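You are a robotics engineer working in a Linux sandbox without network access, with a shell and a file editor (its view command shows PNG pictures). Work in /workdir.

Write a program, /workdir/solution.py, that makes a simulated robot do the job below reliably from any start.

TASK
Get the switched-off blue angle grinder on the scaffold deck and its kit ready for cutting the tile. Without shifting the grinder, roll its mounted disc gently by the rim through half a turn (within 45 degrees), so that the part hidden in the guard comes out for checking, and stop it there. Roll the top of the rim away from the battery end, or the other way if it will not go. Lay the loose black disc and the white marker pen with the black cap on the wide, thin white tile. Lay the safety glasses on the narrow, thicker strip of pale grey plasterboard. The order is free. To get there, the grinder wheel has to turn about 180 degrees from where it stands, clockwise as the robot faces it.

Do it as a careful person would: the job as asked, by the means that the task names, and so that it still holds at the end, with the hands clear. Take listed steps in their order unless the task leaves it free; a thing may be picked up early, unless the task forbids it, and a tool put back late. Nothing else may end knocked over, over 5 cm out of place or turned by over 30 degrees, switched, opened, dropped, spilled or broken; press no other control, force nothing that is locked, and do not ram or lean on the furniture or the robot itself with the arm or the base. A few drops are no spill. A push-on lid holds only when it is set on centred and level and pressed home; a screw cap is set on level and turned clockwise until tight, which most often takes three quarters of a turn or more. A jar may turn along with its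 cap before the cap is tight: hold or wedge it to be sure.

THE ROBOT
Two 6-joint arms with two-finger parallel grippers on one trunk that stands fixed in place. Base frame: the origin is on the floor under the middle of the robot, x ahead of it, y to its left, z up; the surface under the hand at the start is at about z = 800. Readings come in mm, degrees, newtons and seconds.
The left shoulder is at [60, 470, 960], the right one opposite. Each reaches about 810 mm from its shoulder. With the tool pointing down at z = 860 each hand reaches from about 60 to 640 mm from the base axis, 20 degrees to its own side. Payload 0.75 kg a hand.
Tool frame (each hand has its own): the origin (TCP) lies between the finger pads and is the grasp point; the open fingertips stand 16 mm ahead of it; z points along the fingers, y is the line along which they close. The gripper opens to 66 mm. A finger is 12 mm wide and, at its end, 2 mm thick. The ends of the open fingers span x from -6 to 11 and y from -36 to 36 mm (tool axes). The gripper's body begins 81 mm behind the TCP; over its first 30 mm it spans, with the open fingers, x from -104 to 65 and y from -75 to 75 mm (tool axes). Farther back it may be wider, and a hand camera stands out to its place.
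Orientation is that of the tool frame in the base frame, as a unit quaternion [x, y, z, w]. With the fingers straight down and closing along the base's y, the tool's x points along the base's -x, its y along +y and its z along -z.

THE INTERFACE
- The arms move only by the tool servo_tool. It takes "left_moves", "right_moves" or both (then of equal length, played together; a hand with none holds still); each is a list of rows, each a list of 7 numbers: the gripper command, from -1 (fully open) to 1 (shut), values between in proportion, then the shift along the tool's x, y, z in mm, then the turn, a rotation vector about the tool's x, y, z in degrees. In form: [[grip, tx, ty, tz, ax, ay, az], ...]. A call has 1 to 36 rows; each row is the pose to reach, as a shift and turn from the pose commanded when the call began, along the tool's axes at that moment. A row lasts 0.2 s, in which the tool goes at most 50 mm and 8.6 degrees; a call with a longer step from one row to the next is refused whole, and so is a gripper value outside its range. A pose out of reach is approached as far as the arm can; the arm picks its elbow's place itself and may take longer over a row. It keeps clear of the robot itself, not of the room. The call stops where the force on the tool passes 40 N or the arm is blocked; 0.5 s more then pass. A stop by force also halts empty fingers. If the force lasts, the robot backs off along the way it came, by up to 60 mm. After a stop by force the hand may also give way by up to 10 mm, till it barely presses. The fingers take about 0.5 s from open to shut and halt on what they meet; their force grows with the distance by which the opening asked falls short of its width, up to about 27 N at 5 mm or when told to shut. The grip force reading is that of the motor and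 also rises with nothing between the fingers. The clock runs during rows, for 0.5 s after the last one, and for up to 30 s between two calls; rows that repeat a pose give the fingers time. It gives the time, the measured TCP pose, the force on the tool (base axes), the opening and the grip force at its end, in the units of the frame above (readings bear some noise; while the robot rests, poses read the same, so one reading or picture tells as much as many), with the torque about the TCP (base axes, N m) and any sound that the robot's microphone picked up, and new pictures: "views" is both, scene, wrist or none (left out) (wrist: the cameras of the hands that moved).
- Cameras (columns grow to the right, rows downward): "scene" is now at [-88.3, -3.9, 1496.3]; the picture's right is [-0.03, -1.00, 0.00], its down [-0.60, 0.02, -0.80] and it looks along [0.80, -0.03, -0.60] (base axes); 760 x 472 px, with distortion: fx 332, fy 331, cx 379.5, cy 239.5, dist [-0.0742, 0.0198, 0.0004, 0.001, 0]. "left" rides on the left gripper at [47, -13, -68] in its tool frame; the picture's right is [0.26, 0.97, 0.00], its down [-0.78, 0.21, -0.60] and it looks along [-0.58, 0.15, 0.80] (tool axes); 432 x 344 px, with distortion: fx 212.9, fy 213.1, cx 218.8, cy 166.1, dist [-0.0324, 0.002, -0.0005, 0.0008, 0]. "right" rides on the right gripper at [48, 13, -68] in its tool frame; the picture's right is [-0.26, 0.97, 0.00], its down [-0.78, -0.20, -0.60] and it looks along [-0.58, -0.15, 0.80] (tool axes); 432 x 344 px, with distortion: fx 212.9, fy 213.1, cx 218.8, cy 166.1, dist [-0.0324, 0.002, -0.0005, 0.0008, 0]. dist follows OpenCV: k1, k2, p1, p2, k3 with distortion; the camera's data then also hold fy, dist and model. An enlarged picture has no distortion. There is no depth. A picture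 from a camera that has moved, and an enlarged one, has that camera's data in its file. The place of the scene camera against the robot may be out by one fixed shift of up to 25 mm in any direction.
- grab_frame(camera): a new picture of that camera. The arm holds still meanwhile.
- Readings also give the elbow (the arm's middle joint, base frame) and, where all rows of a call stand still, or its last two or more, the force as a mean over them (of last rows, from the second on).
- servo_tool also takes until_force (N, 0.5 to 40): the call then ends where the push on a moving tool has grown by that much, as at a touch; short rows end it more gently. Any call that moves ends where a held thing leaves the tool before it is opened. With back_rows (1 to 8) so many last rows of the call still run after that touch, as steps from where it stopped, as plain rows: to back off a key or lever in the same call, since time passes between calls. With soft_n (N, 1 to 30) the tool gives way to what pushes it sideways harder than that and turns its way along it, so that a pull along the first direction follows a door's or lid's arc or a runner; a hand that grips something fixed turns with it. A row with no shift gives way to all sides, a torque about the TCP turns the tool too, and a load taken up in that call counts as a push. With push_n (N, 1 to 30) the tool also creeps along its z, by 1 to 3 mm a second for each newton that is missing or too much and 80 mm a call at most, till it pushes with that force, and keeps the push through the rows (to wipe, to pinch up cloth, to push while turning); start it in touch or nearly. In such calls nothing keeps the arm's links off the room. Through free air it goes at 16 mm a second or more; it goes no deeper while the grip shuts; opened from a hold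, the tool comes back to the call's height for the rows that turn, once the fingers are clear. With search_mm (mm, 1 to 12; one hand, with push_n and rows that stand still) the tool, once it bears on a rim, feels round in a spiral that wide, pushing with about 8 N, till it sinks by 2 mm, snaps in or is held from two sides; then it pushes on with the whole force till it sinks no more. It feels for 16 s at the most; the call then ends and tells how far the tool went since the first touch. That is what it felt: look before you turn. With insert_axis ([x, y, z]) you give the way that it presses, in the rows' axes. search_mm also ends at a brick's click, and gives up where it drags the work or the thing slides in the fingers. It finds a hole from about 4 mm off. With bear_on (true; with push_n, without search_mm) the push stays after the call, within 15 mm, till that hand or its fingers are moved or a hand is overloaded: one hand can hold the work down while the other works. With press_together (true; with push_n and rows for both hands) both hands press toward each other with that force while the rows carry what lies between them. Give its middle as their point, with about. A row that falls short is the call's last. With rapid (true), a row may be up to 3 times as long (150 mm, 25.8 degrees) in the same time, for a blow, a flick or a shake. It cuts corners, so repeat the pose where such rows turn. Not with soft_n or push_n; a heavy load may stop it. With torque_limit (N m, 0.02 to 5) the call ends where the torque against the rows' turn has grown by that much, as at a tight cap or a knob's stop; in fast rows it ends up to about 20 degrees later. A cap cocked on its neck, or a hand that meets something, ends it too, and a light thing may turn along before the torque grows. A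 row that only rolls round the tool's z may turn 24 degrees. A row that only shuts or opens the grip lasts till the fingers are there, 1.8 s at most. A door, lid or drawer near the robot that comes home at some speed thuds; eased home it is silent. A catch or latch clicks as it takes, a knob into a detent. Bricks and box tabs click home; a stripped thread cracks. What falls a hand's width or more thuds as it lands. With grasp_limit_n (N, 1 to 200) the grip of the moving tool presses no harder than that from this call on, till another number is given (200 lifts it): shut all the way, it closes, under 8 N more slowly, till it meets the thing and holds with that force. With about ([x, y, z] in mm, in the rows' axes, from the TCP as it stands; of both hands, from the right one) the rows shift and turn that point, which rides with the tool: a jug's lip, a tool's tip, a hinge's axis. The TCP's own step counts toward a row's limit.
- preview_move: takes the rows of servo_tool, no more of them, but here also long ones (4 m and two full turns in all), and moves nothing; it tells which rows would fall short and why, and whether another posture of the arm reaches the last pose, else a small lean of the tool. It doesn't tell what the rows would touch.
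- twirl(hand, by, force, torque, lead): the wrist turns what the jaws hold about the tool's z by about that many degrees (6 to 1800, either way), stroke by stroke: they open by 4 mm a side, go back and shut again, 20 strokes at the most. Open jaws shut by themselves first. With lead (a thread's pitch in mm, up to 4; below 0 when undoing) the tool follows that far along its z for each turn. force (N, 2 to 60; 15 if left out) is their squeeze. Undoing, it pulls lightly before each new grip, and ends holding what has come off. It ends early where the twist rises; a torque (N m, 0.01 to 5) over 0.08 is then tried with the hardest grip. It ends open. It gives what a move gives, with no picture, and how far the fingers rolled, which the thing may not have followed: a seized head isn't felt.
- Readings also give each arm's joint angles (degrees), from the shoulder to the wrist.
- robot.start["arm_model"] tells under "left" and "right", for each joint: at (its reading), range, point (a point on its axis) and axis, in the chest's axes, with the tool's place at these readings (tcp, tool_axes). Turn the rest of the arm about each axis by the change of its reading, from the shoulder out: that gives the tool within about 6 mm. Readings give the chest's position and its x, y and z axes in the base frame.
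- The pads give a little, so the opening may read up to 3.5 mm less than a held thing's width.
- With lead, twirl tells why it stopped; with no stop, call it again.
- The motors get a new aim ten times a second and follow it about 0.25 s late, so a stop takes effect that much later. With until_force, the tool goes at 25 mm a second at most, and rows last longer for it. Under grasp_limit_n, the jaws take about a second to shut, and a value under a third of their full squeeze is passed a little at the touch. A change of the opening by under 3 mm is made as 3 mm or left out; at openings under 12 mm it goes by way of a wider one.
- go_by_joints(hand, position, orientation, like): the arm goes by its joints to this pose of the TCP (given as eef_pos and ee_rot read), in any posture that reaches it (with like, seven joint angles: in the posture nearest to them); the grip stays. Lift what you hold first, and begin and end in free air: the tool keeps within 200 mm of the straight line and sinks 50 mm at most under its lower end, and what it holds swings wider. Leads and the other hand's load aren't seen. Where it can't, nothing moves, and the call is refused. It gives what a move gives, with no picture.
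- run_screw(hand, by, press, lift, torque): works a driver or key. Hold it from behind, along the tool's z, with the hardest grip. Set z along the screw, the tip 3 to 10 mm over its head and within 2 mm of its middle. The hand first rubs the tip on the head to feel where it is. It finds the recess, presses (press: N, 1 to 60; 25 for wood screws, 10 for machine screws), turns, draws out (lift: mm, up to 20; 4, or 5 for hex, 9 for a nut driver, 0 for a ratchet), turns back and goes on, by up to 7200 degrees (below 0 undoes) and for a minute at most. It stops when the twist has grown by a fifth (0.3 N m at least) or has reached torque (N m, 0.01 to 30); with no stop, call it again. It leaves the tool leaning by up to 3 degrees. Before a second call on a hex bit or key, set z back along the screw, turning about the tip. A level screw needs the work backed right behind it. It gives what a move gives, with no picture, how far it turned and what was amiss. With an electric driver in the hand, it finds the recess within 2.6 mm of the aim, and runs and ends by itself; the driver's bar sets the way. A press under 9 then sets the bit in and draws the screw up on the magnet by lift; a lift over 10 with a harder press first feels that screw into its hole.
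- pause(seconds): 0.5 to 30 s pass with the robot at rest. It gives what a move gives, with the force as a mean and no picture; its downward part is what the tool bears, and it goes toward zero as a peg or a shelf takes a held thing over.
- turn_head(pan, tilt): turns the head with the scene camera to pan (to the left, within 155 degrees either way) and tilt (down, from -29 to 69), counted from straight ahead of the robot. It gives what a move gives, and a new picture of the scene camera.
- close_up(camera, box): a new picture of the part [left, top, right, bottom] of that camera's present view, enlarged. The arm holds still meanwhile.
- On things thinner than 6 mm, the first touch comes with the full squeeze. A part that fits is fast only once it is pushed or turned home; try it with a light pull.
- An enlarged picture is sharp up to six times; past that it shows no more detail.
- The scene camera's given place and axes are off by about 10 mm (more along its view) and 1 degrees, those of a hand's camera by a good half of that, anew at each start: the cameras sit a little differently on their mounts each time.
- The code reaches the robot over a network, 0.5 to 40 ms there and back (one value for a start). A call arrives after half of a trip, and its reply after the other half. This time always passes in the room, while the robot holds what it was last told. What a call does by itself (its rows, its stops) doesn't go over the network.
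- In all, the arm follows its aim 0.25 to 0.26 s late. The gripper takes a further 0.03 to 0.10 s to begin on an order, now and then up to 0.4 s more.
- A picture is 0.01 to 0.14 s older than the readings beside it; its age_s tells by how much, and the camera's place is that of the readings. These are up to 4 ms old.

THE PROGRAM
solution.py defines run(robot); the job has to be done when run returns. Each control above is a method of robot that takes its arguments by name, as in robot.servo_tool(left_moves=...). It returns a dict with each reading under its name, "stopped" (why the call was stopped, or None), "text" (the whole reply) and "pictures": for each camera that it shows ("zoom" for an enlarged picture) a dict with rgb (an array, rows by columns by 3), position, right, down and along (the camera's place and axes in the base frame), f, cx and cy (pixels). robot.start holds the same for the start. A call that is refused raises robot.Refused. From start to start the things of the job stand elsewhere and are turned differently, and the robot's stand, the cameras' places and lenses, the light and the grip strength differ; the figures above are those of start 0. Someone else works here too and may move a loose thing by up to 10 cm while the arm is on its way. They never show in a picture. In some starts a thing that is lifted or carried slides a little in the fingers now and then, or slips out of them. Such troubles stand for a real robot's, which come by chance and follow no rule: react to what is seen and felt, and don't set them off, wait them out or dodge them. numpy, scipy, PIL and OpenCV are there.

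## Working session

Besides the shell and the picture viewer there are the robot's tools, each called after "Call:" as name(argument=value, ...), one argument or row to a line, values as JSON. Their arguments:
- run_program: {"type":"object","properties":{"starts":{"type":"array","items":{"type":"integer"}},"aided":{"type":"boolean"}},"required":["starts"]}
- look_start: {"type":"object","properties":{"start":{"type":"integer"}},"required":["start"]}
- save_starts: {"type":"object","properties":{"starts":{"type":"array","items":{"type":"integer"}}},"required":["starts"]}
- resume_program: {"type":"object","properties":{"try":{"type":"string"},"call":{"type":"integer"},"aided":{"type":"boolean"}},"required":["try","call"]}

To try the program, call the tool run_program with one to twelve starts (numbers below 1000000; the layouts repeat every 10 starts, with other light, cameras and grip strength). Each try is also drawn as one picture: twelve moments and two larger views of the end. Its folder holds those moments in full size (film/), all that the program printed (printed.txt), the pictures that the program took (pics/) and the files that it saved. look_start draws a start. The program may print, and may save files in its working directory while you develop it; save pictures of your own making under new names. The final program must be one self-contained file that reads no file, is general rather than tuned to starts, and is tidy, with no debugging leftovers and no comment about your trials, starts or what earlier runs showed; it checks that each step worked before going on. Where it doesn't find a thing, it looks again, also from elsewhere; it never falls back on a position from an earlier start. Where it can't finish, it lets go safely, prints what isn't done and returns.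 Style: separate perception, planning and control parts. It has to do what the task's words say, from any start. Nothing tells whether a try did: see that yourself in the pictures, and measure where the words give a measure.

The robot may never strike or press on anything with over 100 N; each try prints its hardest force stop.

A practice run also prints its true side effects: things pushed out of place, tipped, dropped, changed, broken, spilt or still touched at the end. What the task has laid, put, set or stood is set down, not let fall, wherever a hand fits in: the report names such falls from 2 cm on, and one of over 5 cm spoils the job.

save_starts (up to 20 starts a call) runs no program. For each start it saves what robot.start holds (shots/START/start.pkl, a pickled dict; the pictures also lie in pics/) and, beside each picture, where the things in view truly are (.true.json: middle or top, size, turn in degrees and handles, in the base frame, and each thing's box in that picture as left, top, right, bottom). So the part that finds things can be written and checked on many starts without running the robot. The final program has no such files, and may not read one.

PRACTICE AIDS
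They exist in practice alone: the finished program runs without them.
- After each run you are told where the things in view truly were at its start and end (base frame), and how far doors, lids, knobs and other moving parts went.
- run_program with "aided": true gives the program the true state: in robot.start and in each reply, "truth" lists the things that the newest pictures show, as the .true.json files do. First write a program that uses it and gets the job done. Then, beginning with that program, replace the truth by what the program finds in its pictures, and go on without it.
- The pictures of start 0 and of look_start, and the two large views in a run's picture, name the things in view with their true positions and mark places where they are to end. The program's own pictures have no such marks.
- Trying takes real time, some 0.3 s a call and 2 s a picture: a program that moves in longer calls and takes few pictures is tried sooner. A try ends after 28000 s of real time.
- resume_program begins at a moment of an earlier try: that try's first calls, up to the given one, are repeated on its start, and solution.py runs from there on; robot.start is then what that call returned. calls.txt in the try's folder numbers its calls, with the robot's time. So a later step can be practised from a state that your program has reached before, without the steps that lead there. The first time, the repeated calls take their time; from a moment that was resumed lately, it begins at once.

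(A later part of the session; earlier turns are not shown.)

View /workdir/tmp/v.png

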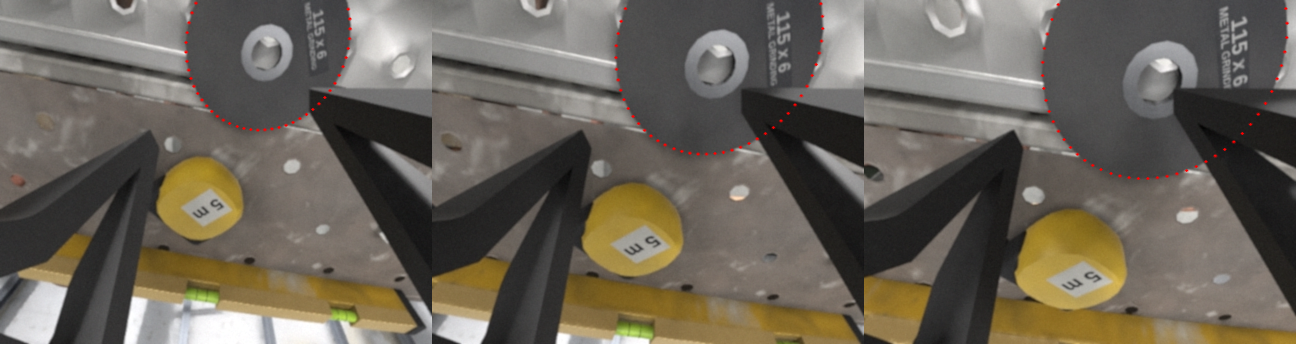

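```bash
cd /workdir; ls; wc -l src/*; cat src/i_job.py
```

```text
__pycache__
brief.sh
build.sh
core.py
dev.py
dev_tail.py
full_dev.py
harness.py
lib0.py
lint.py
merits.py
mont.py
nears.py
objv.py
ov.py
pics
runs
shots
showlog.sh
solution.py
src
start0
sub.py
t1.py
t10.py
t11.py
t12.py
t13.py
t14.py
t15.py
t16.py
t17.py
t18.py
t19.py
t2.py
t20.py
t20w.py
t21.py
t22.py
t23.py
t24.py
t25.py
t3.py
t4.py
t5.py
t6.py
t7.py
t8.py
t9.py
tab.py
tc.py
tc2.py
tc3.py
tmp
tp.py
v1.py
v2.py
v3.py
v4.py
v5.py
v6.py
v7.py
  158 src/a_base.py
  130 src/b_camera.py
  145 src/c_fit.py
  253 src/d_calib.py
  114 src/e_shapes.py
  165 src/f_find.py
  371 src/g_plan.py
  188 src/h_control.py
  254 src/i_job.py
 1778 total
# =============================================================================
# The job
# =============================================================================

WORK_CENTRE, WORK_HALF = np.array([520.0, 0.0, DECK_Z]), np.array([290.0, 580.0])

# Poses that show the deck to the left hand's camera: x, y, yaw, lean and the way of the lean.
TOUR = ((430, 330, 0, 0, 0), (430, 220, -45, 0, 0), (400, 150, -100, 0, 0), (400, 150, -160, 0, 0),
        (400, 200, -90, 20, -90), (480, 130, -30, 30, -30), (420, 200, 20, 20, 90), (400, 220, 70, 0, 0))

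HALF_TURN, STROKE = 180.0, 38.0
MOST_TRIES = 8


class Job:
    def __init__(self, robot):
        self.rig = Rig(robot)
        self.hands = self.rig.hands
        self.planner = Planner({name: hand.routes for name, hand in self.hands.items()})
        self.things = {}
        self.load = None
        self.rolled = 0.0
        self.direction = 1.0

    # ---- Looking ----

    def deck_views(self):
        """Overlapping pictures of the whole deck from the head, with both hands out of the way."""
        for hand in self.hands.values():
            hand.park()
        return [self.rig.enlarge(self.rig.overview, at_height([480.0, y], DECK_Z), 760.0) for y in (-300, 0, 300)]

    def tour(self, hand, references=()):
        """Views of a hand's camera from several places over the deck."""
        for x, y, yaw, lean, way in TOUR:
            axes = tool_axes(yaw * hand.side, lean * np.cross(heading(way * hand.side), UP))
            hand.travel(Pose(np.array([x, y * hand.side, DECK_Z + 175.0]), axes))
            yield hand.look(references)
            references = ()

    def calibrate(self):
        calibration = self.rig.calibration
        self.rig.face_deck()
        overviews = self.deck_views()
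        for view in overviews:
            calibration.learn(view)
        for hand in self.hands.values():
            references = [Plan(view, *view.footprint(), 3.0, DECK_Z) for view in map(calibration.corrected, overviews)]
            calibration.learn_fingers(hand.name, list(self.tour(hand, references)))
            hand.park()

    def survey(self):
        """Find all the things anew from the head."""
        views = [self.rig.calibration.corrected(view) for view in self.deck_views()]
        chart = Chart(views, WORK_CENTRE, WORK_HALF)
        known, self.things = self.things, {}
        for shape in THINGS:
            if found := search(shape, chart, self.things, known.get(shape)):
                self.things[shape] = likeliest(found)
        if len(self.things) < len(THINGS):
            self.seek(known)
        if not known:
            self.planner.vacated = [pose.place for shape, pose in self.things.items() if shape in BASES]

    def seek(self, known):
        """Look through the hands' cameras for what the head does not show."""
        missing = {shape: [] for shape in THINGS if shape not in self.things}
        for hand in self.hands.values():
            for view in self.tour(hand):
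                chart = Chart([view], *view.footprint())
                for shape, found in missing.items():
                    found += search(shape, chart, self.things, known.get(shape))
            hand.park()
        self.things.update({shape: likeliest(found) for shape, found in missing.items() if found})

    def refine(self, shape, views):
        """Sharpen a thing's pose from close pictures."""
        fit = fit_near(shape, self.things[shape], views, shape.rise)
        if fit.support < LEAST_SUPPORT:
            raise Setback(f"the {shape.name} is not where it was")
        self.things[shape] = fit.pose

    def undone(self):
        """The things whose part of the job is still to do."""
        wheel = [GRINDER] if abs(self.rolled) < HALF_TURN - 8.0 else []
        return [shape for shape in BASES if not is_laid(shape, self.things)] + wheel

    # ---- Laying things on their bases ----

    def lay(self, shape):
        plan = self.planner.plan(shape, self.things)
        if plan is None:
            raise Setback(f"no hand can take the {shape.name} to the {BASES[shape].name}")
        hand = self.hands[plan.hand]
        base = BASES[shape]
        hand.opening = OPEN_WIDTH
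        hand.travel(stand_off(self.things[base] @ plan.rest @ plan.grip.pose, 100.0, self.things))
        self.refine(base, [hand.look()])
        hold = self.pick(hand, shape, plan.grip)
        goal = self.things[base] @ plan.rest @ hold.pose
        self.carry(hand, shape, hold, goal)
        self.set_down(hand, shape, hold, goal)

    def pick(self, hand, shape, grip):
        """Take a thing between the fingers, and return the grip as it has turned out."""
        hand.travel(stand_off(self.things[shape] @ grip.pose, 90.0, self.things))
        self.refine(shape, [hand.look()])
        for distance in (55.0, 32.0):
            hand.slide(stand_off(self.things[shape] @ grip.pose, distance, self.things))
            self.refine(shape, [hand.look()])
        hand.opening = grip.opening
        grasp = self.things[shape] @ grip.pose
        self.planner.tried.append(grasp)
        if shape is GLASSES:
            hand.line_up(grasp, grasp.axes[:, 2], 14.0, 3.0)
            hand.close_in(grasp, grasp.axes[:, 2], (6.0, 0.0))
        else:
            hand.line_up(grasp, -UP, 12.0, 2.5)
            hand.touch_down(grasp)
            hand.opening = grip.width + 6.0
            hand.slide(Pose(at_height(grasp.place, hand.pose.place[2] - 2.0), grasp.axes))
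        hand.set_opening(0.0, grasp_limit_n=grip.force)
        if not grip.holds(hand.width):
            raise Setback(f"the {shape.name} is not between the fingers")
        higher = (hand.pose.place - grasp.place)[2]
        hold = replace(grip, pose=grip.pose.shifted(self.things[shape].axes[2] * min(higher, 1.0)))
        self.load = (hand, shape, hold)
        return hold

    def carry(self, hand, shape, hold, goal):
        way = hand.routes.low(hand.pose, goal, hold.pose.local(bulk(shape.blocks)), self.things[GRINDER])
        hand.follow(way[:2])
        hand.follow(way[1:], 5)
        if not hold.holds(hand.width):
            raise Setback(f"the {shape.name} has slipped")

    def set_down(self, hand, shape, hold, goal):
        hand.close_in(goal, -UP, (14.0, 6.0, -1.0))
        self.things[shape] = hand.pose @ hold.pose.inverse()
        self.load = None
        hand.set_opening(hold.width + 14.0)
        hand.draw_back()

    # ---- Rolling the wheel ----

    def roll_wheel(self):
        hand = max(self.hands.values(), key=lambda h: -level_distance(h.model.shoulder, self.things[GRINDER].place))
        self.study_wheel(hand)
        while GRINDER in self.undone():
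            sweep = np.clip(self.direction * HALF_TURN - self.rolled, -STROKE, STROKE)
            if self.stroke(hand, sweep) / sweep < 0.3:
                self.direction = -self.direction
                raise Setback("the wheel will not go this way")

    def study_wheel(self, hand):
        hand.opening = OPEN_WIDTH
        views = []
        for yaw in (0.0, 45.0, 90.0):
            tool = self.things[GRINDER] @ Pose(WHEEL_CENTRE + UP * 95.0 - 25.0 * heading(yaw), tool_axes(yaw))
            hand.travel(hand.routes.drawn_in(tool))
            views.append(hand.look())
        self.refine(GRINDER, views)

    def stroke(self, hand, sweep):
        """Pinch the rim, roll it and let go; returns how far the fingers took it."""
        grinder = self.things[GRINDER]
        pinch = wheel_pinch(grinder, hand.model, -2.0 - sweep / 2, sweep)
        if pinch is None:
            raise Setback("the wheel is out of reach")
        hand.slide(backed_off(pinch, 36.0), 15.0)
        hand.opening = 22.0
        hand.line_up(pinch, pinch.axes[:, 2], 14.0, 2.5)
        hand.close_in(pinch, pinch.axes[:, 2], (6.0, 0.0))
        hand.set_opening(0.0, grasp_limit_n=8.0)
        if not 2.0 < hand.width < WHEEL_THICKNESS + 5.0:
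            raise Setback("the wheel's rim is not between the fingers")
        before = rim_angle(grinder, hand.pose)
        try:
            hand.follow(wheel_arc(grinder, hand.pose, sweep)[1:], 20)
        finally:
            gone = rim_angle(grinder, hand.pose) - before
            self.rolled += gone
        hand.set_opening(22.0)
        hand.slide(backed_off(hand.pose, 30.0), 6.0)
        return gone

    # ---- The whole ----

    def let_go(self):
        """Put down what a hand still holds, and lift the hands clear."""
        if self.load:
            hand, shape, hold = self.load
            if hold.holds(hand.width):
                held = hand.pose @ hold.pose.inverse()
                drop = settled(shape, held, self.things).place - held.place
                self.set_down(hand, shape, hold, hand.pose.shifted(drop))
            self.load = None
        for hand in self.hands.values():
            if hand.pose.place[2] < CRUISE_Z:
                hand.set_opening(hand.width + 14.0)
                hand.draw_back()

    def attempt(self, step, *arguments):
        """Run a step and tell whether it went through; after a setback, let go safely."""
        try:
            step(*arguments)
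            return True
        except Setback as setback:
            print(f"Setback: {setback}.")
        with contextlib.suppress(Setback):
            self.let_go()
        return False

    def persist(self, step):
        return any(self.attempt(step) for _ in range(3))

    def see_to(self, shape):
        """Do one thing's part of the job."""
        for needed in (shape, BASES.get(shape, shape), GRINDER):
            if needed not in self.things:
                raise Setback(f"the {needed.name} is not to be seen")
        if shape is GRINDER:
            self.roll_wheel()
        else:
            self.lay(shape)

    def work(self):
        """Look, do a step that is still undone, and look again, till none is left."""
        if not self.persist(self.calibrate):
            return
        tries = dict.fromkeys([*BASES, GRINDER], 0)
        while self.persist(self.survey):
            steps = [shape for shape in self.undone() if tries[shape] < MOST_TRIES]
            if not steps:
                return
            shape = min(steps, key=lambda step: tries[step] // 3)
            tries[shape] += 1
            self.attempt(self.see_to, shape)

    def report(self):
        undone = self.undone()
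        for shape in undone:
            if shape is GRINDER:
                print(f"Not done: the wheel has turned by {abs(self.rolled):.0f} of {HALF_TURN:.0f} degrees.")
            else:
                print(f"Not done: the {shape.name} is not seen lying on the {BASES[shape].name}.")
        if not undone:
            print(f"Done: all three things are laid, and the wheel has turned by {abs(self.rolled):.0f} degrees.")


def run(robot):
    job = Job(robot)
    job.work()
    job.report()
```

```bash
cd /workdir; cat src/a_base.py src/b_camera.py src/c_fit.py
```

```text
"""Get an angle grinder and its kit ready for cutting a tile.

The program has four parts: geometry, perception, planning and control.
Lengths are in mm, angles in degrees, and places in the robot's base frame.
"""
import contextlib
import copy
import itertools
from dataclasses import dataclass, field, replace

import cv2
import numpy as np
from scipy import ndimage
from scipy.optimize import least_squares, linprog
from scipy.spatial import cKDTree
from scipy.spatial.transform import Rotation

# =============================================================================
# Geometry
# =============================================================================

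DECK_Z = 800.0
UP = np.array([0.0, 0.0, 1.0])
TOOL_DOWN = np.diag([-1.0, 1.0, -1.0])
HANDS = ("left", "right")


def unit(vectors):
    vectors = np.asarray(vectors, float)
    return vectors / np.maximum(np.linalg.norm(vectors, axis=-1, keepdims=True), 1e-12)


def heading(angle):
    """The level unit vector(s) that point at this angle from the base's x."""
    angle = np.radians(angle)
    return np.stack([np.cos(angle), np.sin(angle), np.zeros_like(angle)], -1)


def bearing(vector):
    return float(np.degrees(np.arctan2(vector[1], vector[0])))


def wrap(angle, period=360.0):
    return (angle + period / 2) % period - period / 2


def turn(vector):
    """The rotation matrix of a rotation vector."""
    return cv2.Rodrigues(np.radians(np.asarray(vector, float)))[0]


def turn_of(matrix):
    """The rotation vector of a rotation matrix."""
    return Rotation.from_matrix(matrix).as_rotvec(degrees=True)


def at_height(point, z):
    return np.array([point[0], point[1], z], float)


def level_distance(a, b):
    return float(np.hypot(a[0] - b[0], a[1] - b[1]))


def nearest_rotation(matrix):
    u, _, vt = np.linalg.svd(np.asarray(matrix, float))
    return u @ vt


@dataclass
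class Pose:
    """A place and a set of axes (the columns of `axes`)."""
    place: np.ndarray
    axes: np.ndarray

    @staticmethod
    def level(place, yaw=0.0):
        return Pose(np.array(place, float), turn(UP * yaw))

    @property
    def yaw(self):
        return bearing(self.axes[:, 0])

    def apply(self, points):
        return np.asarray(points, float) @ self.axes.T + self.place

    def local(self, points):
        return (np.asarray(points, float) - self.place) @ self.axes

    def inverse(self):
        return Pose(-self.axes.T @ self.place, self.axes.T)

    def shifted(self, shift):
        return Pose(self.place + shift, self.axes)

    def turned(self, vector, about=None):
        about = self.place if about is None else about
        rotation = turn(vector)
        return Pose(about + rotation @ (self.place - about), rotation @ self.axes)

    def __matmul__(self, other):
        return Pose(self.apply(other.place), self.axes @ other.axes)


class ArmModel:
    """Kinematics of one arm, from the model that the robot hands over."""
    JOINTS = (0, 1, 3, 4, 5, 6)

    def __init__(self, start, hand):
        model = start["arm_model"][hand]
        chest = Pose(np.array(start["chest position"], float), np.array(start["chest axes"], float).T)
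        self.zero = self.pick(model["at"])
        self.limits = self.pick(model["range"])
        self.points = chest.apply(self.pick(model["point"]))
        self.axes = unit(self.pick(model["axis"])) @ chest.axes.T
        self.tool = chest @ Pose(np.array(model["tcp"], float), nearest_rotation(model["tool_axes"]).T)
        self.shoulder, elbow, wrist = self.points[[1, 2, 4]]
        self.span = np.linalg.norm(elbow - self.shoulder) + np.linalg.norm(wrist - elbow)
        self.hand_length = np.linalg.norm(self.tool.place - wrist)

    def pick(self, per_joint):
        return np.array([per_joint[i] for i in self.JOINTS], float)

    def forward(self, angles):
        """The tool's pose, and a point on and the axis of each joint."""
        link = Pose(np.zeros(3), np.eye(3))
        points, axes = [], []
        for point, axis, change in zip(self.points, self.axes, angles - self.zero):
            points.append(link.apply(point))
            axes.append(link.axes @ axis)
            rotation = turn(axis * change)
            link = link @ Pose(point - rotation @ point, rotation)
        return link @ self.tool, np.array(points), np.array(axes)

    def wrist(self, pose):
        return pose.place - self.hand_length * pose.axes[:, 2]

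    def slack(self, pose):
        """How far the arm is from being stretched at this pose of the tool."""
        return self.span - np.linalg.norm(self.wrist(pose) - self.shoulder)

    def inverse(self, pose, angles):
        """The joint angles near `angles` that reach a pose, or None."""
        for _ in range(20):
            now, points, axes = self.forward(angles)
            error = np.r_[pose.place - now.place, 3.0 * turn_of(pose.axes @ now.axes.T)]
            if np.linalg.norm(error) < 0.5:
                return angles
            jacobian = np.r_[np.radians(np.cross(axes, now.place - points).T), 3.0 * axes.T]
            step = np.linalg.solve(jacobian.T @ jacobian + 1e-3 * np.eye(6), jacobian.T @ error)
            angles = angles + step * min(1.0, 25.0 / np.abs(step).max())
        return None

    def margin(self, angles):
        """How far the nearest joint is from the end of its range."""
        return min((angles - self.limits[:, 0]).min(), (self.limits[:, 1] - angles).min())


# =============================================================================
# Perception: cameras and their calibration
# =============================================================================

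class View:
    """A picture together with the camera that took it."""

    def __init__(self, picture, camera):
        self.camera = camera
        self.rgb = np.asarray(picture["rgb"])
        axes = nearest_rotation([picture["right"], picture["down"], picture["along"]]).T
        self.pose = Pose(np.array(picture["position"], float), axes)
        self.focal = np.array([picture["f"], picture.get("fy", picture["f"])], float)
        self.centre = np.array([picture["cx"], picture["cy"]], float)
        self.lens = np.array(picture.get("dist", np.zeros(5)), float)
        self.size = np.array(self.rgb.shape[1::-1])
        self.screens = []

    def seen_from(self, pose, screens=()):
        """The same picture with another camera pose; `screens` are convex things in the way."""
        view = copy.copy(self)
        view.pose, view.screens = pose, list(screens)
        return view

    def clear(self, margin):
        """A mask of the pixels that nothing known hides."""
        mask = np.ones(self.rgb.shape[:2], np.uint8)
        for corners in self.screens:
            hull = np.round(cv2.convexHull(self.project(corners).astype(np.float32))).astype(np.int32)
            cv2.fillConvexPoly(mask, hull, 0)
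            cv2.polylines(mask, [hull], True, 0, 1 + 2 * int(margin))
        mask[[0, 1, -2, -1]] = mask[:, [0, 1, -2, -1]] = 0
        return mask

    def _distort(self, xy):
        k1, k2, p1, p2 = self.lens[:4]
        x, y = xy[..., 0], xy[..., 1]
        r2 = x * x + y * y
        gain = 1 + k1 * r2 + k2 * r2 * r2
        return np.stack([x * gain + 2 * p1 * x * y + p2 * (r2 + 2 * x * x),
                         y * gain + 2 * p2 * x * y + p1 * (r2 + 2 * y * y)], -1)

    def project(self, points):
        local = self.pose.local(points)
        xy = np.clip(local[..., :2] / np.maximum(local[..., 2:], 1e-3), -2.0, 2.0)
        return self._distort(xy) * self.focal + self.centre

    def slopes(self, pixels):
        """Pixels as tangents of their angle from the camera's axis."""
        bent = (np.asarray(pixels, float) - self.centre) / self.focal
        xy = bent
        for _ in range(8):
            xy = xy + bent - self._distort(xy)
        return xy

    def on_plane(self, pixels, z):
        xy = self.slopes(pixels)
        rays = np.concatenate([xy, np.ones_like(xy[..., :1])], -1) @ self.pose.axes.T
        return self.pose.place + rays * (z - self.pose.place[2]) / rays[..., 2:]

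    def brightness(self, points):
        """The log brightness at those of these points that are in sight."""
        rows_and_columns = self.project(points).T[::-1]
        shown = ndimage.map_coordinates(self.clear(1.0), rows_and_columns, order=0) > 0
        return np.log(ndimage.map_coordinates(self.rgb.mean(-1), rows_and_columns[:, shown], order=1) + 10.0)

    def footprint(self):
        """Middle and half size of the part of the deck that the picture shows well."""
        if self.camera == "scene":
            corners = self.on_plane(self.size * np.array([[0, 0], [1, 0], [0, 1], [1, 1]]), DECK_Z)[:, :2]
            return (corners.max(0) + corners.min(0)) / 2, np.minimum(np.ptp(corners, axis=0) / 2, 400.0)
        height = self.pose.place[2] - DECK_Z
        return (self.pose.place + 0.4 * height * self.pose.axes[:, 2])[:2], min(1.3 * height, 330.0)

    def pixels_per_mm(self, point):
        return self.focal[0] / np.linalg.norm(point - self.pose.place)


class Plan:
    """A picture redrawn as seen from straight above, true to scale at one height."""

    def __init__(self, view, centre, half, step, z):
        self.step, self.z = step, z
        self.corner = np.asarray(centre[:2], float) - half
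        counts = np.round(2 * np.broadcast_to(half, 2) / step).astype(int) + 1
        cells = np.stack(np.meshgrid(*map(np.arange, counts), indexing="ij"), -1)
        pixels = view.project(self.places(cells)).astype(np.float32)
        blur = 0.4 * step * view.pixels_per_mm(at_height(centre, z))
        source = cv2.GaussianBlur(view.rgb, (0, 0), blur) if blur > 0.6 else view.rgb
        self.rgb = cv2.remap(source, pixels, None, cv2.INTER_LINEAR,
                             borderMode=cv2.BORDER_REPLICATE).astype(np.float32)
        self.valid = cv2.remap(view.clear(margin=3), pixels, None, cv2.INTER_NEAREST) > 0
        self.shade = np.log(self.rgb.mean(-1) + 10.0)

    def places(self, cells):
        xy = self.corner + np.asarray(cells, float) * self.step
        return np.concatenate([xy, np.full_like(xy[..., :1], self.z)], -1)

    def cells(self, points):
        return (np.asarray(points, float)[..., :2] - self.corner) / self.step

    def pattern(self):
        """Brightness and warmth of colour, each against its surroundings."""
        warmth = 2.0 * np.log((self.rgb[..., 0] + 10.0) / (self.rgb[..., 2] + 10.0))
        weight = self.valid.astype(np.float32)
        near = [cv2.GaussianBlur(layer * weight, (0, 0), 40.0 / self.step) for layer in (1, self.shade, warmth)]
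        layers = [layer - mean / (near[0] + 1e-6) for layer, mean in zip((self.shade, warmth), near[1:])]
        return np.clip(np.dstack(layers), -0.5, 0.5) * weight[..., None]

    def edge_field(self, blur=0.9, faint=0.012):
        """Cosine and sine of twice each edge's direction, fading where there is no edge."""
        gx, gy = np.gradient(cv2.GaussianBlur(self.shade, (0, 0), blur))
        weight = self.valid / (gx * gx + gy * gy + faint ** 2)
        return ((gx * gx - gy * gy) * weight).astype(np.float32), (2 * gx * gy * weight).astype(np.float32)

    def ring_score(self, edges, radius, width):
        """How well a circle of this radius fits the edges around each cell (1 at best)."""
        reach = int((radius + 3 * width) / self.step)
        x, y = np.mgrid[-reach:reach + 1, -reach:reach + 1] * self.step
        ring = np.exp(-0.5 * ((np.hypot(x, y) - radius) / width) ** 2)
        ring /= ring.sum()
        angle = 2 * np.arctan2(y, x)
        return (correlate(edges[0], ring * np.cos(angle)) + correlate(edges[1], ring * np.sin(angle)))


def correlate(image, kernel):
    return cv2.filter2D(image.astype(np.float32), -1, kernel.astype(np.float32),
                        borderType=cv2.BORDER_CONSTANT)


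# =============================================================================
# Perception: fitting a shape to the edges in pictures
# =============================================================================

DARK, BRIGHT, EITHER, WIRE = "dark", "bright", "either", "wire"


@dataclass
class Part:
    """A convex piece given by its corners, or a wire or open border given by its bends.

    `look` tells how it stands out from what lies around it. A `rough` piece helps
    to find a thing and hides edges of the other pieces, but is not fitted.
    """
    points: np.ndarray
    look: str = None
    rough: bool = False
    border: bool = False
    width: float = 0.0


def box_corners(xs, ys, zs):
    return np.array([[x, y, z] for x in xs for y in ys for z in zs], float)


def prism_corners(radius, ends, axis, sides=32):
    """The corners of a many-sided prism whose ends lie along one of the three axes."""
    ring = radius * heading(np.arange(sides) * 360.0 / sides)
    return np.roll(np.concatenate([ring + UP * end for end in ends]), axis + 1, axis=1)


def rim(part, parts, pose, view, spacing):
    """Points along a part's outline in a view, and the way it runs there (both in its own frame)."""
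    def flat(points):
        local = view.pose.local(pose.apply(points))
        return (local[:, :2] / np.maximum(local[:, 2:], 1.0)).astype(np.float32)

    def contour(points):
        hull = cv2.convexHull(flat(points), returnPoints=False)[:, 0]
        return points[np.r_[hull, hull[0]]]

    corners = part.points if part.border or part.look == WIRE else contour(part.points)
    steps = np.diff(corners, axis=0)
    lengths = np.r_[0.0, np.cumsum(np.linalg.norm(steps, axis=1))]
    marks = np.arange(spacing / 2, lengths[-1], spacing)
    side = np.searchsorted(lengths, marks) - 1
    ahead = unit(steps[side])
    points = corners[side] + ahead * (marks - lengths[side])[:, None]
    margin = 2.0 / np.linalg.norm(pose.place - view.pose.place)
    for cover in (flat(contour(other.points)) for other in parts if other.rough and other is not part):
        outward = unit(np.diff(cover, axis=0))[:, ::-1] * [1, -1]
        shown = ((flat(points)[:, None] - cover[:-1]) * outward).sum(-1).max(1) > margin
        points, ahead = points[shown], ahead[shown]
    return points, ahead


def outline(part, parts, pose, view, spacing):
    """Points along a part's outline in a view (own frame), with the picture's normals and scale across it."""
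    points, ahead = rim(part, parts, pose, view, spacing)
    places, ahead = pose.apply(points), ahead @ pose.axes.T
    pixels = view.project(places)
    normals = unit(view.project(places + ahead) - pixels)[:, ::-1] * [1, -1]
    across = unit(np.cross(places - view.pose.place, ahead))
    scales = np.abs(((view.project(places + across) - pixels) * normals).sum(1))
    return points, normals, np.clip(scales, 0.1, 8.0)


def shades_along(view, pixels, normals, offsets):
    """The log brightness on lines across an outline."""
    if not hasattr(view, "shade"):
        view.shade = np.log(cv2.GaussianBlur(view.rgb.astype(np.float32).mean(-1), (0, 0), 0.6) + 10.0)
    lines = pixels[:, None] + offsets[..., None] * normals[:, None]
    beside = normals[:, None, ::-1] * [1, -1]
    return np.mean([cv2.remap(view.shade, (lines + k * beside).astype(np.float32), None, cv2.INTER_LINEAR,
                              borderMode=cv2.BORDER_REPLICATE) for k in (-1, 0, 1)], 0)


def trace(view, part, pixels, normals, scales, reach):
    """How far along its normal each outline point's edge lies (px), and how strong it is."""
    reaches = np.maximum(reach * scales, 2.0)
    shares = np.linspace(-1, 1, 2 * int(3 * reaches.mean()) + 3)
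    offsets = np.outer(reaches, shares)
    if part.look == WIRE:
        half = 0.5 * part.width * scales[:, None]
        sides = [shades_along(view, pixels, normals, offsets + k * (half + 1.5)) for k in (-1, 1)]
        core = np.mean([shades_along(view, pixels, normals, offsets + k * half) for k in (-0.7, 0, 0.7)], 0)
        strength = 0.5 * (np.minimum(*sides) + np.mean(sides, 0)) - core
    else:
        step = (shades_along(view, pixels, normals, offsets + 1.0)
                - shades_along(view, pixels, normals, offsets - 1.0))
        strength = {DARK: step, BRIGHT: -step, EITHER: np.abs(step)}[part.look]
    best = np.argmax(strength * (1 - 0.4 * shares ** 2), 1)
    return shares[best] * reaches, strength[np.arange(len(best)), best]


@dataclass
class Fit:
    """A fitted pose, and the share of the visible outline that the pictures bear out."""
    pose: Pose
    support: float
    count: int


def find_edges(parts, pose, view, reach, spacing):
    """For each visible outline point: its place on the shape, its edge pixel, normal and weight."""
    clear = view.clear(2.0 * view.pixels_per_mm(pose.place))
    found = []
    for part in (p for p in parts if not p.rough):
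        points, normals, scales = outline(part, parts, pose, view, spacing)
        pixels = view.project(pose.apply(points))
        keep = ndimage.map_coordinates(clear, pixels.T[::-1], order=0) > 0
        if keep.any():
            offsets, strength = trace(view, part, pixels[keep], normals[keep], scales[keep], reach)
            least = {DARK: 0.12, WIRE: 0.3}.get(part.look, 0.025)
            found.append(np.c_[points[keep], pixels[keep] + offsets[:, None] * normals[keep], normals[keep],
                               (strength > least) / scales[keep]])
    return np.concatenate(found) if found else np.zeros((0, 8))


def fit_shape(parts, guess, views, freedom, reaches=(6.0, 3.0, 1.5), spacing=4.0):
    """Move a shape from a guess till its outline lies on the edges in these views.

    `freedom` is how far each of three turns and three shifts may plausibly go.
    """
    def moved(change):
        change = change * freedom
        return guess.turned(change[:3]).shifted(change[3:])

    def misses(change):
        pose = moved(change)
        return np.concatenate([((view.project(pose.apply(e[:, :3])) - e[:, 3:5]) * e[:, 5:7]).sum(1) * e[:, 7]
                               for view, e in zip(views, edges)])

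    change = np.zeros(6)
    for reach in reaches:
        edges = [find_edges(parts, moved(change), view, reach, spacing) for view in views]
        seen = np.concatenate(edges)[:, 7] > 0
        if seen.sum() < 8:
            return Fit(guess, 0.0, 0)
        tolerance = max(0.2 * reach, 0.4)
        change = least_squares(lambda c: np.r_[np.arcsinh(misses(c) / tolerance), 0.7 * c], change,
                               loss="soft_l1", max_nfev=12).x
    return Fit(moved(change), float(np.mean(seen & (np.abs(misses(change)) < 1.2))), len(seen))
```

```bash
cd /workdir; cat src/d_calib.py src/e_shapes.py
```

```text
# =============================================================================
# Perception: where the hands and the cameras truly are
# =============================================================================

# The steel plank's close-set holes have raised rims; those of the other plank are flat.
HOLE_Z, RAISED_HOLE_SPACING = DECK_Z + 3.1, 72.0
OPEN_WIDTH = 66.0
FINGER_END = np.array([4.0, 0.0, 16.0])
FINGER_OUTLINE = np.array([[-12.1, 3.1, -14.4], [-1.2, 0.1, 15.9], [9.0, 0.2, 16.2], [14.2, 12.7, -10.4]])
FINGER_HULL = np.array([[10, 0, 17], [-2, 0, 17], [20, 24, -30], [24, 0, -30],
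                        [-27, 0, -52], [-22, 36, -52], [10, 40, -45]], float)


def both_fingers(points, width):
    """Points of the finger on the tool's +y side, and their mirror image, at this opening."""
    first = points + [0.0, width / 2, 0.0]
    return [first, (first * [1, -1, 1])[::-1]]


def find_holes(view):
    """The pixels of the round holes in the deck, which serve as landmarks."""
    plan = Plan(view, *view.footprint(), 0.65, HOLE_Z)
    edges = plan.edge_field()
    score = np.max([plan.ring_score(edges, radius, 0.55) for radius in (5.6, 6.2, 6.9, 7.7, 8.5)], 0)
    inside = ndimage.minimum_filter(plan.valid, 27, mode="constant")
    peaks = np.argwhere((score == ndimage.maximum_filter(score, 41)) & (score > 0.66) & inside)
    cells = []
    for i, j in peaks:
        cuts = (score[i - 1:i + 2, j], score[i, j - 1:j + 2])
        cells.append(np.add((i, j), [0.5 * (a - c) / (a - 2 * b + c - 1e-9) for a, b, c in cuts]))
    return view.project(plan.places(np.reshape(cells, (-1, 2))))


def lay_over(places, known, first_shift):
    """The slight warp that lays these places on known ones, grown from a first shift."""
    tree = cKDTree(known)
    middle = places.mean(0)
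    terms = np.c_[places - middle, np.ones(len(places))]
    stiff = np.diag([60.0, 60.0, 0.01]) ** 2
    warp = np.array([[0.0, 0.0], [0.0, 0.0], first_shift])
    for reach in (12.0, 12.0, 8.0, 6.0):
        gaps, nearest = tree.query(places + terms @ warp)
        rows = terms[gaps < reach]
        warp = np.linalg.solve(rows.T @ rows + stiff, rows.T @ (known[nearest] - places)[gaps < reach])
    return lambda xy: xy + (xy - middle) @ warp[:2] + warp[2]


def likeness(view, warp, references):
    """How much a view, laid on the deck by this warp, looks like other views (up to 1)."""
    plan = Plan(view, *view.footprint(), 3.0, DECK_Z)
    places = warp(plan.places(np.argwhere(plan.valid))[:, :2])
    own, other = [], []
    for reference in references:
        cells = reference.cells(places).T
        shown = ndimage.map_coordinates(reference.valid, cells, order=0)
        own.append(plan.pattern()[plan.valid][shown])
        other.append(reference.pattern()[tuple(np.round(cells[:, shown]).astype(int))])
    own, other = np.concatenate(own).ravel(), np.concatenate(other).ravel()
    return own @ other / (np.linalg.norm(own) * np.linalg.norm(other) + 1e-9)


@dataclass
class Sighting:
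    """The holes that one picture shows."""
    view: View
    effects: tuple
    slopes: np.ndarray
    holes: np.ndarray
    jitter: np.ndarray = field(default_factory=lambda: np.zeros(6))


class Calibration:
    """Learns where the hands and the cameras truly are, from the holes in the deck.

    The unknowns are each camera's seat on its mount, each joint's offset and
    give under gravity, and the places of the holes. They are fitted together to
    all pictures so far, so every further picture sharpens them.
    """
    HAND_SEAT = np.r_[[0.6] * 3, [8.0] * 3]
    SCENE_SEAT = np.r_[[1.5] * 3, [20.0] * 3]
    JOINTS = np.r_[1.0, 1.0, 1.0, 1.5, 1.5, 2.5, [0.5] * 4, [0.25] * 2]
    JITTER = np.r_[[0.06] * 3, [0.2] * 3]

    def __init__(self, models, mounts):
        self.models, self.mounts = models, mounts
        arm = np.r_[self.HAND_SEAT, self.JOINTS]
        self.spread = np.r_[self.SCENE_SEAT, arm, arm]
        numbers = np.split(np.arange(len(self.spread)), [6, 6 + len(arm)])
        self.slots = dict(zip(("scene", *HANDS), numbers))
        self.values = np.zeros(len(self.spread))
        self.holes = np.zeros((0, 3))
        self.sightings = []
        self.finger_ends = {}

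    def joint_effects(self, hand, angles):
        """The tool's read place, and how each unknown of the joints turns and shifts it."""
        model = self.models[hand]
        tool, points, axes = model.forward(angles)
        moves = np.r_[axes.T, np.radians(np.cross(axes, tool.place - points).T)]
        weight_at = tool.place - 0.6 * model.hand_length * tool.axes[:, 2]
        levers = (np.cross(weight_at - points, -UP) * axes).sum(1)
        give = moves[:, 1:5] * levers[1:5] / [400.0, 300.0, 80.0, 80.0]
        play = moves[:, 3:5] * np.tanh(levers[3:5] / 12.0)
        return tool.place, np.c_[moves, give, play]

    def true_tool(self, hand, read, angles):
        """Where the tool truly is, given its read pose and the joint angles."""
        error = self.joint_effects(hand, angles)[1] @ self.values[self.slots[hand]][6:]
        camera = read.turned(error[:3]).shifted(error[3:]) @ self.mounts[hand] @ self.seat(hand)
        return camera @ self.lookout(hand).inverse()

    def lookout(self, hand):
        """The pose of a hand's camera in the frame of its fingers."""
        camera = self.mounts[hand] @ self.seat(hand)
        if hand in self.finger_ends:
            return camera.shifted(FINGER_END - camera.apply(self.finger_ends[hand]))
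        return camera

    def seat(self, camera):
        values = self.values[self.slots[camera]]
        return Pose(values[3:6], turn(values[:3]))

    def corrected(self, view, angles=None, width=OPEN_WIDTH):
        """A view with its camera where it truly was."""
        effects = None if angles is None else self.joint_effects(view.camera, angles)
        return self._placed(view, self._camera(view, effects)[0], width)

    def learn(self, view, angles=None, width=OPEN_WIDTH, references=()):
        """Take in a picture's holes, and return the view with its camera where it truly was.

        The holes form a regular pattern, so a camera's first picture needs
        `references`, plans of the deck that tell which hole is which.
        """
        seen = self.corrected(view, angles, width)
        pixels = find_holes(seen)
        if len(pixels) < 3:
            return seen
        effects = None if angles is None else self.joint_effects(view.camera, angles)
        numbers = self._match(seen, seen.on_plane(pixels, HOLE_Z)[:, :2], references)
        sighting = Sighting(view, effects, view.slopes(pixels), numbers)
        self.sightings.append(sighting)
        self._adjust()
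        return self._placed(view, self._camera(view, effects, sighting.jitter)[0], width)

    def learn_fingers(self, hand, views):
        """Pin a hand camera's seat to the open fingers, which stand still in all its pictures."""
        mount = self.mounts[hand] @ self.seat(hand)
        view = views[0].seen_from(mount)
        view.rgb = np.median([v.rgb for v in views], 0).astype(np.uint8)
        parts = [Part(points - FINGER_END, DARK, border=True) for points in both_fingers(FINGER_OUTLINE, OPEN_WIDTH)]
        fit = fit_shape(parts, Pose.level(FINGER_END), [view], np.r_[[0.2] * 3, [6.0] * 3],
                        (8.0, 5.0, 3.0, 1.5, 1.0), spacing=1.5)
        if fit.support > 0.8:
            self.finger_ends[hand] = mount.local(fit.pose.place)
            self._adjust()
        return fit

    def _placed(self, view, pose, width):
        if view.camera == "scene":
            return view.seen_from(pose)
        tool = pose @ self.lookout(view.camera).inverse()
        return view.seen_from(pose, [tool.apply(hull) for hull in both_fingers(FINGER_HULL, width)])

    def _camera(self, view, effects, jitter=np.zeros(6)):
        """The true pose of a view's camera, and its derivative by the unknowns."""
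        read = view.pose
        pose = read @ self.seat(view.camera)
        slope = np.kron(np.eye(2), read.axes)
        if effects is not None:
            pivot, moves = effects
            error = moves @ self.values[self.slots[view.camera]][6:]
            pose = pose.turned(error[:3], pivot).shifted(error[3:])
            swing = np.radians(np.cross(moves[:3].T, read.place - pivot).T)
            slope = np.c_[slope, np.r_[moves[:3], moves[3:] + swing]]
        return pose.turned(jitter[:3]).shifted(jitter[3:]), slope

    def _match(self, view, places, references):
        """The number of the known hole at each of these places; the rest become new holes."""
        numbers = np.full(len(places), -1)
        known = self.holes[:, :2]
        if len(known):
            tree = cKDTree(known)
            if references:
                central = places[np.argsort(np.linalg.norm(places - places.mean(0), axis=1))[:2]]
                shifts = [known[n] - p for p in central for n in tree.query_ball_point(p, 80.0)]
            else:
                gaps, nearest = tree.query(places)
                shifts = list((known[nearest] - places)[gaps < 22.0][:8])
            warps = [lay_over(places, known, shift) for shift in [np.zeros(2), *shifts]]
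            merit = np.array([(tree.query(warp(places))[0] < 4.0).mean() for warp in warps])
            if references:
                merit = 0.3 * merit + [likeness(view, warp, references) for warp in warps]
            places = warps[np.argmax(merit)](places)
            gaps, nearest = tree.query(places)
            numbers = np.where(gaps < 14.0, nearest, -1)
        new = numbers < 0
        numbers[new] = len(self.holes) + np.arange(new.sum())
        self.holes = np.r_[self.holes, np.c_[places[new], np.full(new.sum(), HOLE_Z)]]
        return numbers

    def _adjust(self):
        """Robust Gauss-Newton steps on all the unknowns."""
        first_jitter = len(self.values)
        first_hole = first_jitter + 6 * len(self.sightings)
        spacing = cKDTree(self.holes).query(self.holes, 2)[0][:, 1:]
        heights = np.where(spacing < RAISED_HOLE_SPACING, HOLE_Z, DECK_Z)
        for round_number, tolerance in enumerate((10.0, 10.0, 4.0, 2.0, 2.0)):
            rise = (self.holes - heights) * UP
            state = np.r_[self.values, np.ravel([s.jitter for s in self.sightings]), rise.ravel()]
            firm = np.r_[self.spread, np.tile(self.JITTER, len(self.sightings)),
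                         np.hypot([1e3, 1e3, 0.7], 1.5 * rise).ravel()] ** -2.0
            normal, pull = np.diag(firm), -firm * state
            for number, sighting in enumerate(self.sightings):
                miss, by_camera, by_hole, slope = self._hole_misses(sighting)
                fresh = round_number == 0 and sighting is self.sightings[-1]
                weight = np.repeat(1 / (1 + (miss ** 2).sum(1) / (300.0 if fresh else tolerance) ** 2), 2)
                rows = np.c_[by_camera @ slope, by_camera, by_hole]
                columns = np.r_[self.slots[sighting.view.camera], first_jitter + 6 * number + np.arange(6),
                                (first_hole + 3 * sighting.holes[:, None] + np.arange(3)).ravel()]
                np.add.at(normal, np.ix_(columns, columns), (rows.T * weight) @ rows)
                np.add.at(pull, columns, (rows.T * weight) @ miss.ravel())
            for hand in self.finger_ends:
                miss, rows = self._finger_miss(hand)
                columns = self.slots[hand][:6]
                normal[np.ix_(columns, columns)] += rows.T @ rows
                pull[columns] += rows.T @ miss
            step = np.linalg.solve(normal, pull)
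            self.values += step[:first_jitter]
            for sighting, change in zip(self.sightings, step[first_jitter:first_hole].reshape(-1, 6)):
                sighting.jitter += change
            self.holes += step[first_hole:].reshape(-1, 3)

    def _finger_miss(self, hand):
        """How far the fingers' end is seen from where the seat puts it, with the derivative."""
        noise = 1.5
        seen = self.finger_ends[hand]
        miss = self.mounts[hand].local(FINGER_END) - self.seat(hand).apply(seen)
        return miss / noise, np.c_[np.radians(np.cross(np.eye(3), seen).T), np.eye(3)] / noise

    def _hole_misses(self, sighting):
        """A picture's misses in units of their noise, with derivatives by camera and holes."""
        pose, slope = self._camera(sighting.view, sighting.effects, sighting.jitter)
        rays = self.holes[sighting.holes] - pose.place
        local = rays @ pose.axes
        depth, slopes = local[:, 2:], local[:, :2] / local[:, 2:]
        noise = np.hypot(0.25 / sighting.view.focal[0], 0.3 / depth)
        by_place = (pose.axes.T[:2] - slopes[:, :, None] * pose.axes[:, 2]) / (depth * noise)[:, :, None]
        by_turn = np.radians(np.cross(by_place, rays[:, None]))
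        by_camera = np.concatenate([by_turn, -by_place], -1).reshape(-1, 6)
        by_hole = np.einsum("ij,iab->iajb", np.eye(len(rays)), by_place).reshape(len(by_camera), -1)
        return (sighting.slopes - slopes) / noise, by_camera, by_hole, slope


# =============================================================================
# Perception: the things of the job, each in a frame that stands under it
# =============================================================================

BLACK, BLUE, PLAIN = "black", "blue", "plain"

DISC_RADIUS, DISC_THICKNESS, BORE_RADIUS = 57.5, 6.0, 11.0
PEN_RADIUS, PEN_HALF_LENGTH = 9.0, 65.0
TILE_HALF, TILE_THICKNESS = np.array([85.0, 100.0]), 7.0
STRIP_HALF, STRIP_THICKNESS = np.array([135.0, 37.5]), 12.5
WHEEL_RADIUS, WHEEL_THICKNESS = 46.0, 4.0
WHEEL_CENTRE, GRINDER_MIDDLE = np.array([0.0, 0.0, 51.0]), np.array([-40.0, -140.0, 36.0])

# The glasses look along their x; the frame runs from one temple's end to the other's.
GLASSES_FRAME = np.array([[-29.7, -40.7, 1.0], [-13.9, 63.2, 3.0], [-8.3, 68.2, 3.6], [2.0, 68.7, 9.1],
                          [16.7, 39.7, 22.9], [21.0, 0.0, 24.1], [17.6, -39.7, 22.4], [5.8, -64.2, 11.6],
                          [1.0, -67.0, 10.4], [-12.8, -66.0, 5.9], [-18.4, -63.4, 4.0], [-40.4, 39.2, 3.4]])


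@dataclass(eq=False)
class Shape:
    """What a thing looks like and what room it takes.

    `parts` give its edges, `patches` points of a telling colour, and `blocks`
    the boxes (lowest and highest corner) that it fills. After `period` degrees
    of turn it looks the same again. A thing that may lie on others has a `sole`.
    `rise` is how far its size in a close picture is trusted to correct its height,
    `contrast` holds white points and black points that have to show far apart, and
    `least_merit` is how well a picture has to match for it to count as found.
    """
    name: str
    parts: list
    patches: dict
    blocks: np.ndarray
    period: float = 360.0
    sole: np.ndarray = None
    rise: float = 1.5
    contrast: list = None
    least_merit: float = 1.3

    @property
    def top(self):
        return max(high[2] for _, high in self.blocks)

    @property
    def corners(self):
        return np.concatenate([part.points for part in self.parts])


def rounded_box(xs, ys, zs, bevel):
    sides = (xs, ys, zs)
    return np.concatenate([box_corners(*[side if i == k else np.add(side, (bevel, -bevel))
                                         for i, side in enumerate(sides)]) for k in range(3)])


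def slab(name, half, thickness, bright_sides):
    sides = np.outer(half, (-1, 1))
    parts = [Part(box_corners(*sides, [thickness]), EITHER)]
    if bright_sides:
        parts.append(Part(box_corners(*sides, [0.0, thickness]), BRIGHT))
    inner = [np.arange(10.0 - h, h - 9.0, 15.0) for h in half]
    return Shape(name, parts, {PLAIN: box_corners(*inner, [thickness])},
                 [(np.r_[-half, 0.0], np.r_[half, thickness])], 180.0)


TILE = slab("tile", TILE_HALF, TILE_THICKNESS, bright_sides=False)
STRIP = slab("plasterboard strip", STRIP_HALF, STRIP_THICKNESS, bright_sides=True)
DISC = Shape("loose disc", [Part(prism_corners(DISC_RADIUS, (0.0, DISC_THICKNESS), 2, 48), DARK)],
             {BLACK: prism_corners(48.0, [DISC_THICKNESS], 2, 16)},
             [((-x, -y, 0.0), (x, y, DISC_THICKNESS)) for x, y in ((57, 22), (43, 43), (22, 57))], period=1.0,
             sole=np.r_[prism_corners(56.0, [0.0], 2, 24), prism_corners(30.0, [0.0], 2, 12)])
PEN = Shape("marker pen",
            [Part(prism_corners(8.5, (-PEN_HALF_LENGTH, 21.0), 0, 16) + UP * PEN_RADIUS, BRIGHT),
             Part(prism_corners(9.2, (21.0, PEN_HALF_LENGTH), 0, 16) + UP * PEN_RADIUS, DARK)],
            {BLACK: box_corners((30, 43, 56), (-3, 3), [12])},
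            [((-PEN_HALF_LENGTH, -PEN_RADIUS, 0.0), (PEN_HALF_LENGTH, PEN_RADIUS, 2 * PEN_RADIUS))],
            sole=box_corners(np.linspace(-63, 63, 22), [0], [0]), rise=0.0, least_merit=1.5,
            contrast=[box_corners(np.linspace(*xs, 6), (-1, 1), [16.0]) for xs in ((-55, 10), (35, 58))])
GLASSES = Shape("safety glasses", [Part(GLASSES_FRAME, WIRE, width=4.5)],
                {BLACK: np.linspace(GLASSES_FRAME[:-1], GLASSES_FRAME[1:], 3, endpoint=False).reshape(-1, 3)},
                [((-43.0, -71.0, 0.0), (46.0, 71.0, 27.0))],
                sole=box_corners(np.linspace(-30, 40, 8), np.linspace(-60, 60, 7), [0]))

# The grinder's x is the wheel's axis, pointing away from the gear head; its -y runs to the battery.
GRINDER = Shape("grinder",
                [Part(prism_corners(WHEEL_RADIUS, (-WHEEL_THICKNESS / 2, WHEEL_THICKNESS / 2), 0) + WHEEL_CENTRE, DARK),
                 Part(rounded_box((-12, 12), (-62, 13), (0, 73), 4), rough=True),
                 Part(rounded_box((-68, -14), (-24, 25), (0, 72), 5), rough=True),
                 Part(prism_corners(33.0, (-180.0, -20.0), 1) + [-49.0, 0.0, 37.0], DARK, rough=True),
                 Part(rounded_box((-82, -12), (-232, -175), (5, 70), 8), rough=True),
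                 Part(rounded_box((-97, 3), (-301, -231), (8, 70), 6), DARK, rough=True)],
                {BLUE: box_corners((-66, -49, -32), (-40, -95, -150, -175, -195), (30, 48)),
                 BLACK: np.r_[box_corners([-8], (-50, -25, 0), [65]),
                              box_corners((-88, -6), (-242, -266, -290), [64])]},
                [((-3, -40, 0), (3, 46, 97)), ((-13, -62, 0), (13, 14, 74)), ((-82, -210, 0), (-12, 28, 73)),
                 ((-56, -145, 0), (-28, -110, 83)), ((-100, -335, 0), (8, -200, 73))])

BASES = {DISC: TILE, PEN: TILE, GLASSES: STRIP}
THINGS = (TILE, STRIP, GRINDER, DISC, PEN, GLASSES)


def without(things, *shapes):
    return {shape: pose for shape, pose in things.items() if shape not in shapes}


def clearance(points, things):
    """The least distance from these points to any of the things (shape: pose)."""
    gaps = [np.inf]
    for shape, pose in things.items():
        local = pose.local(points)
        gaps += [np.linalg.norm(local - np.clip(local, low, high), axis=1).min() for low, high in shape.blocks]
    return min(gaps)
```

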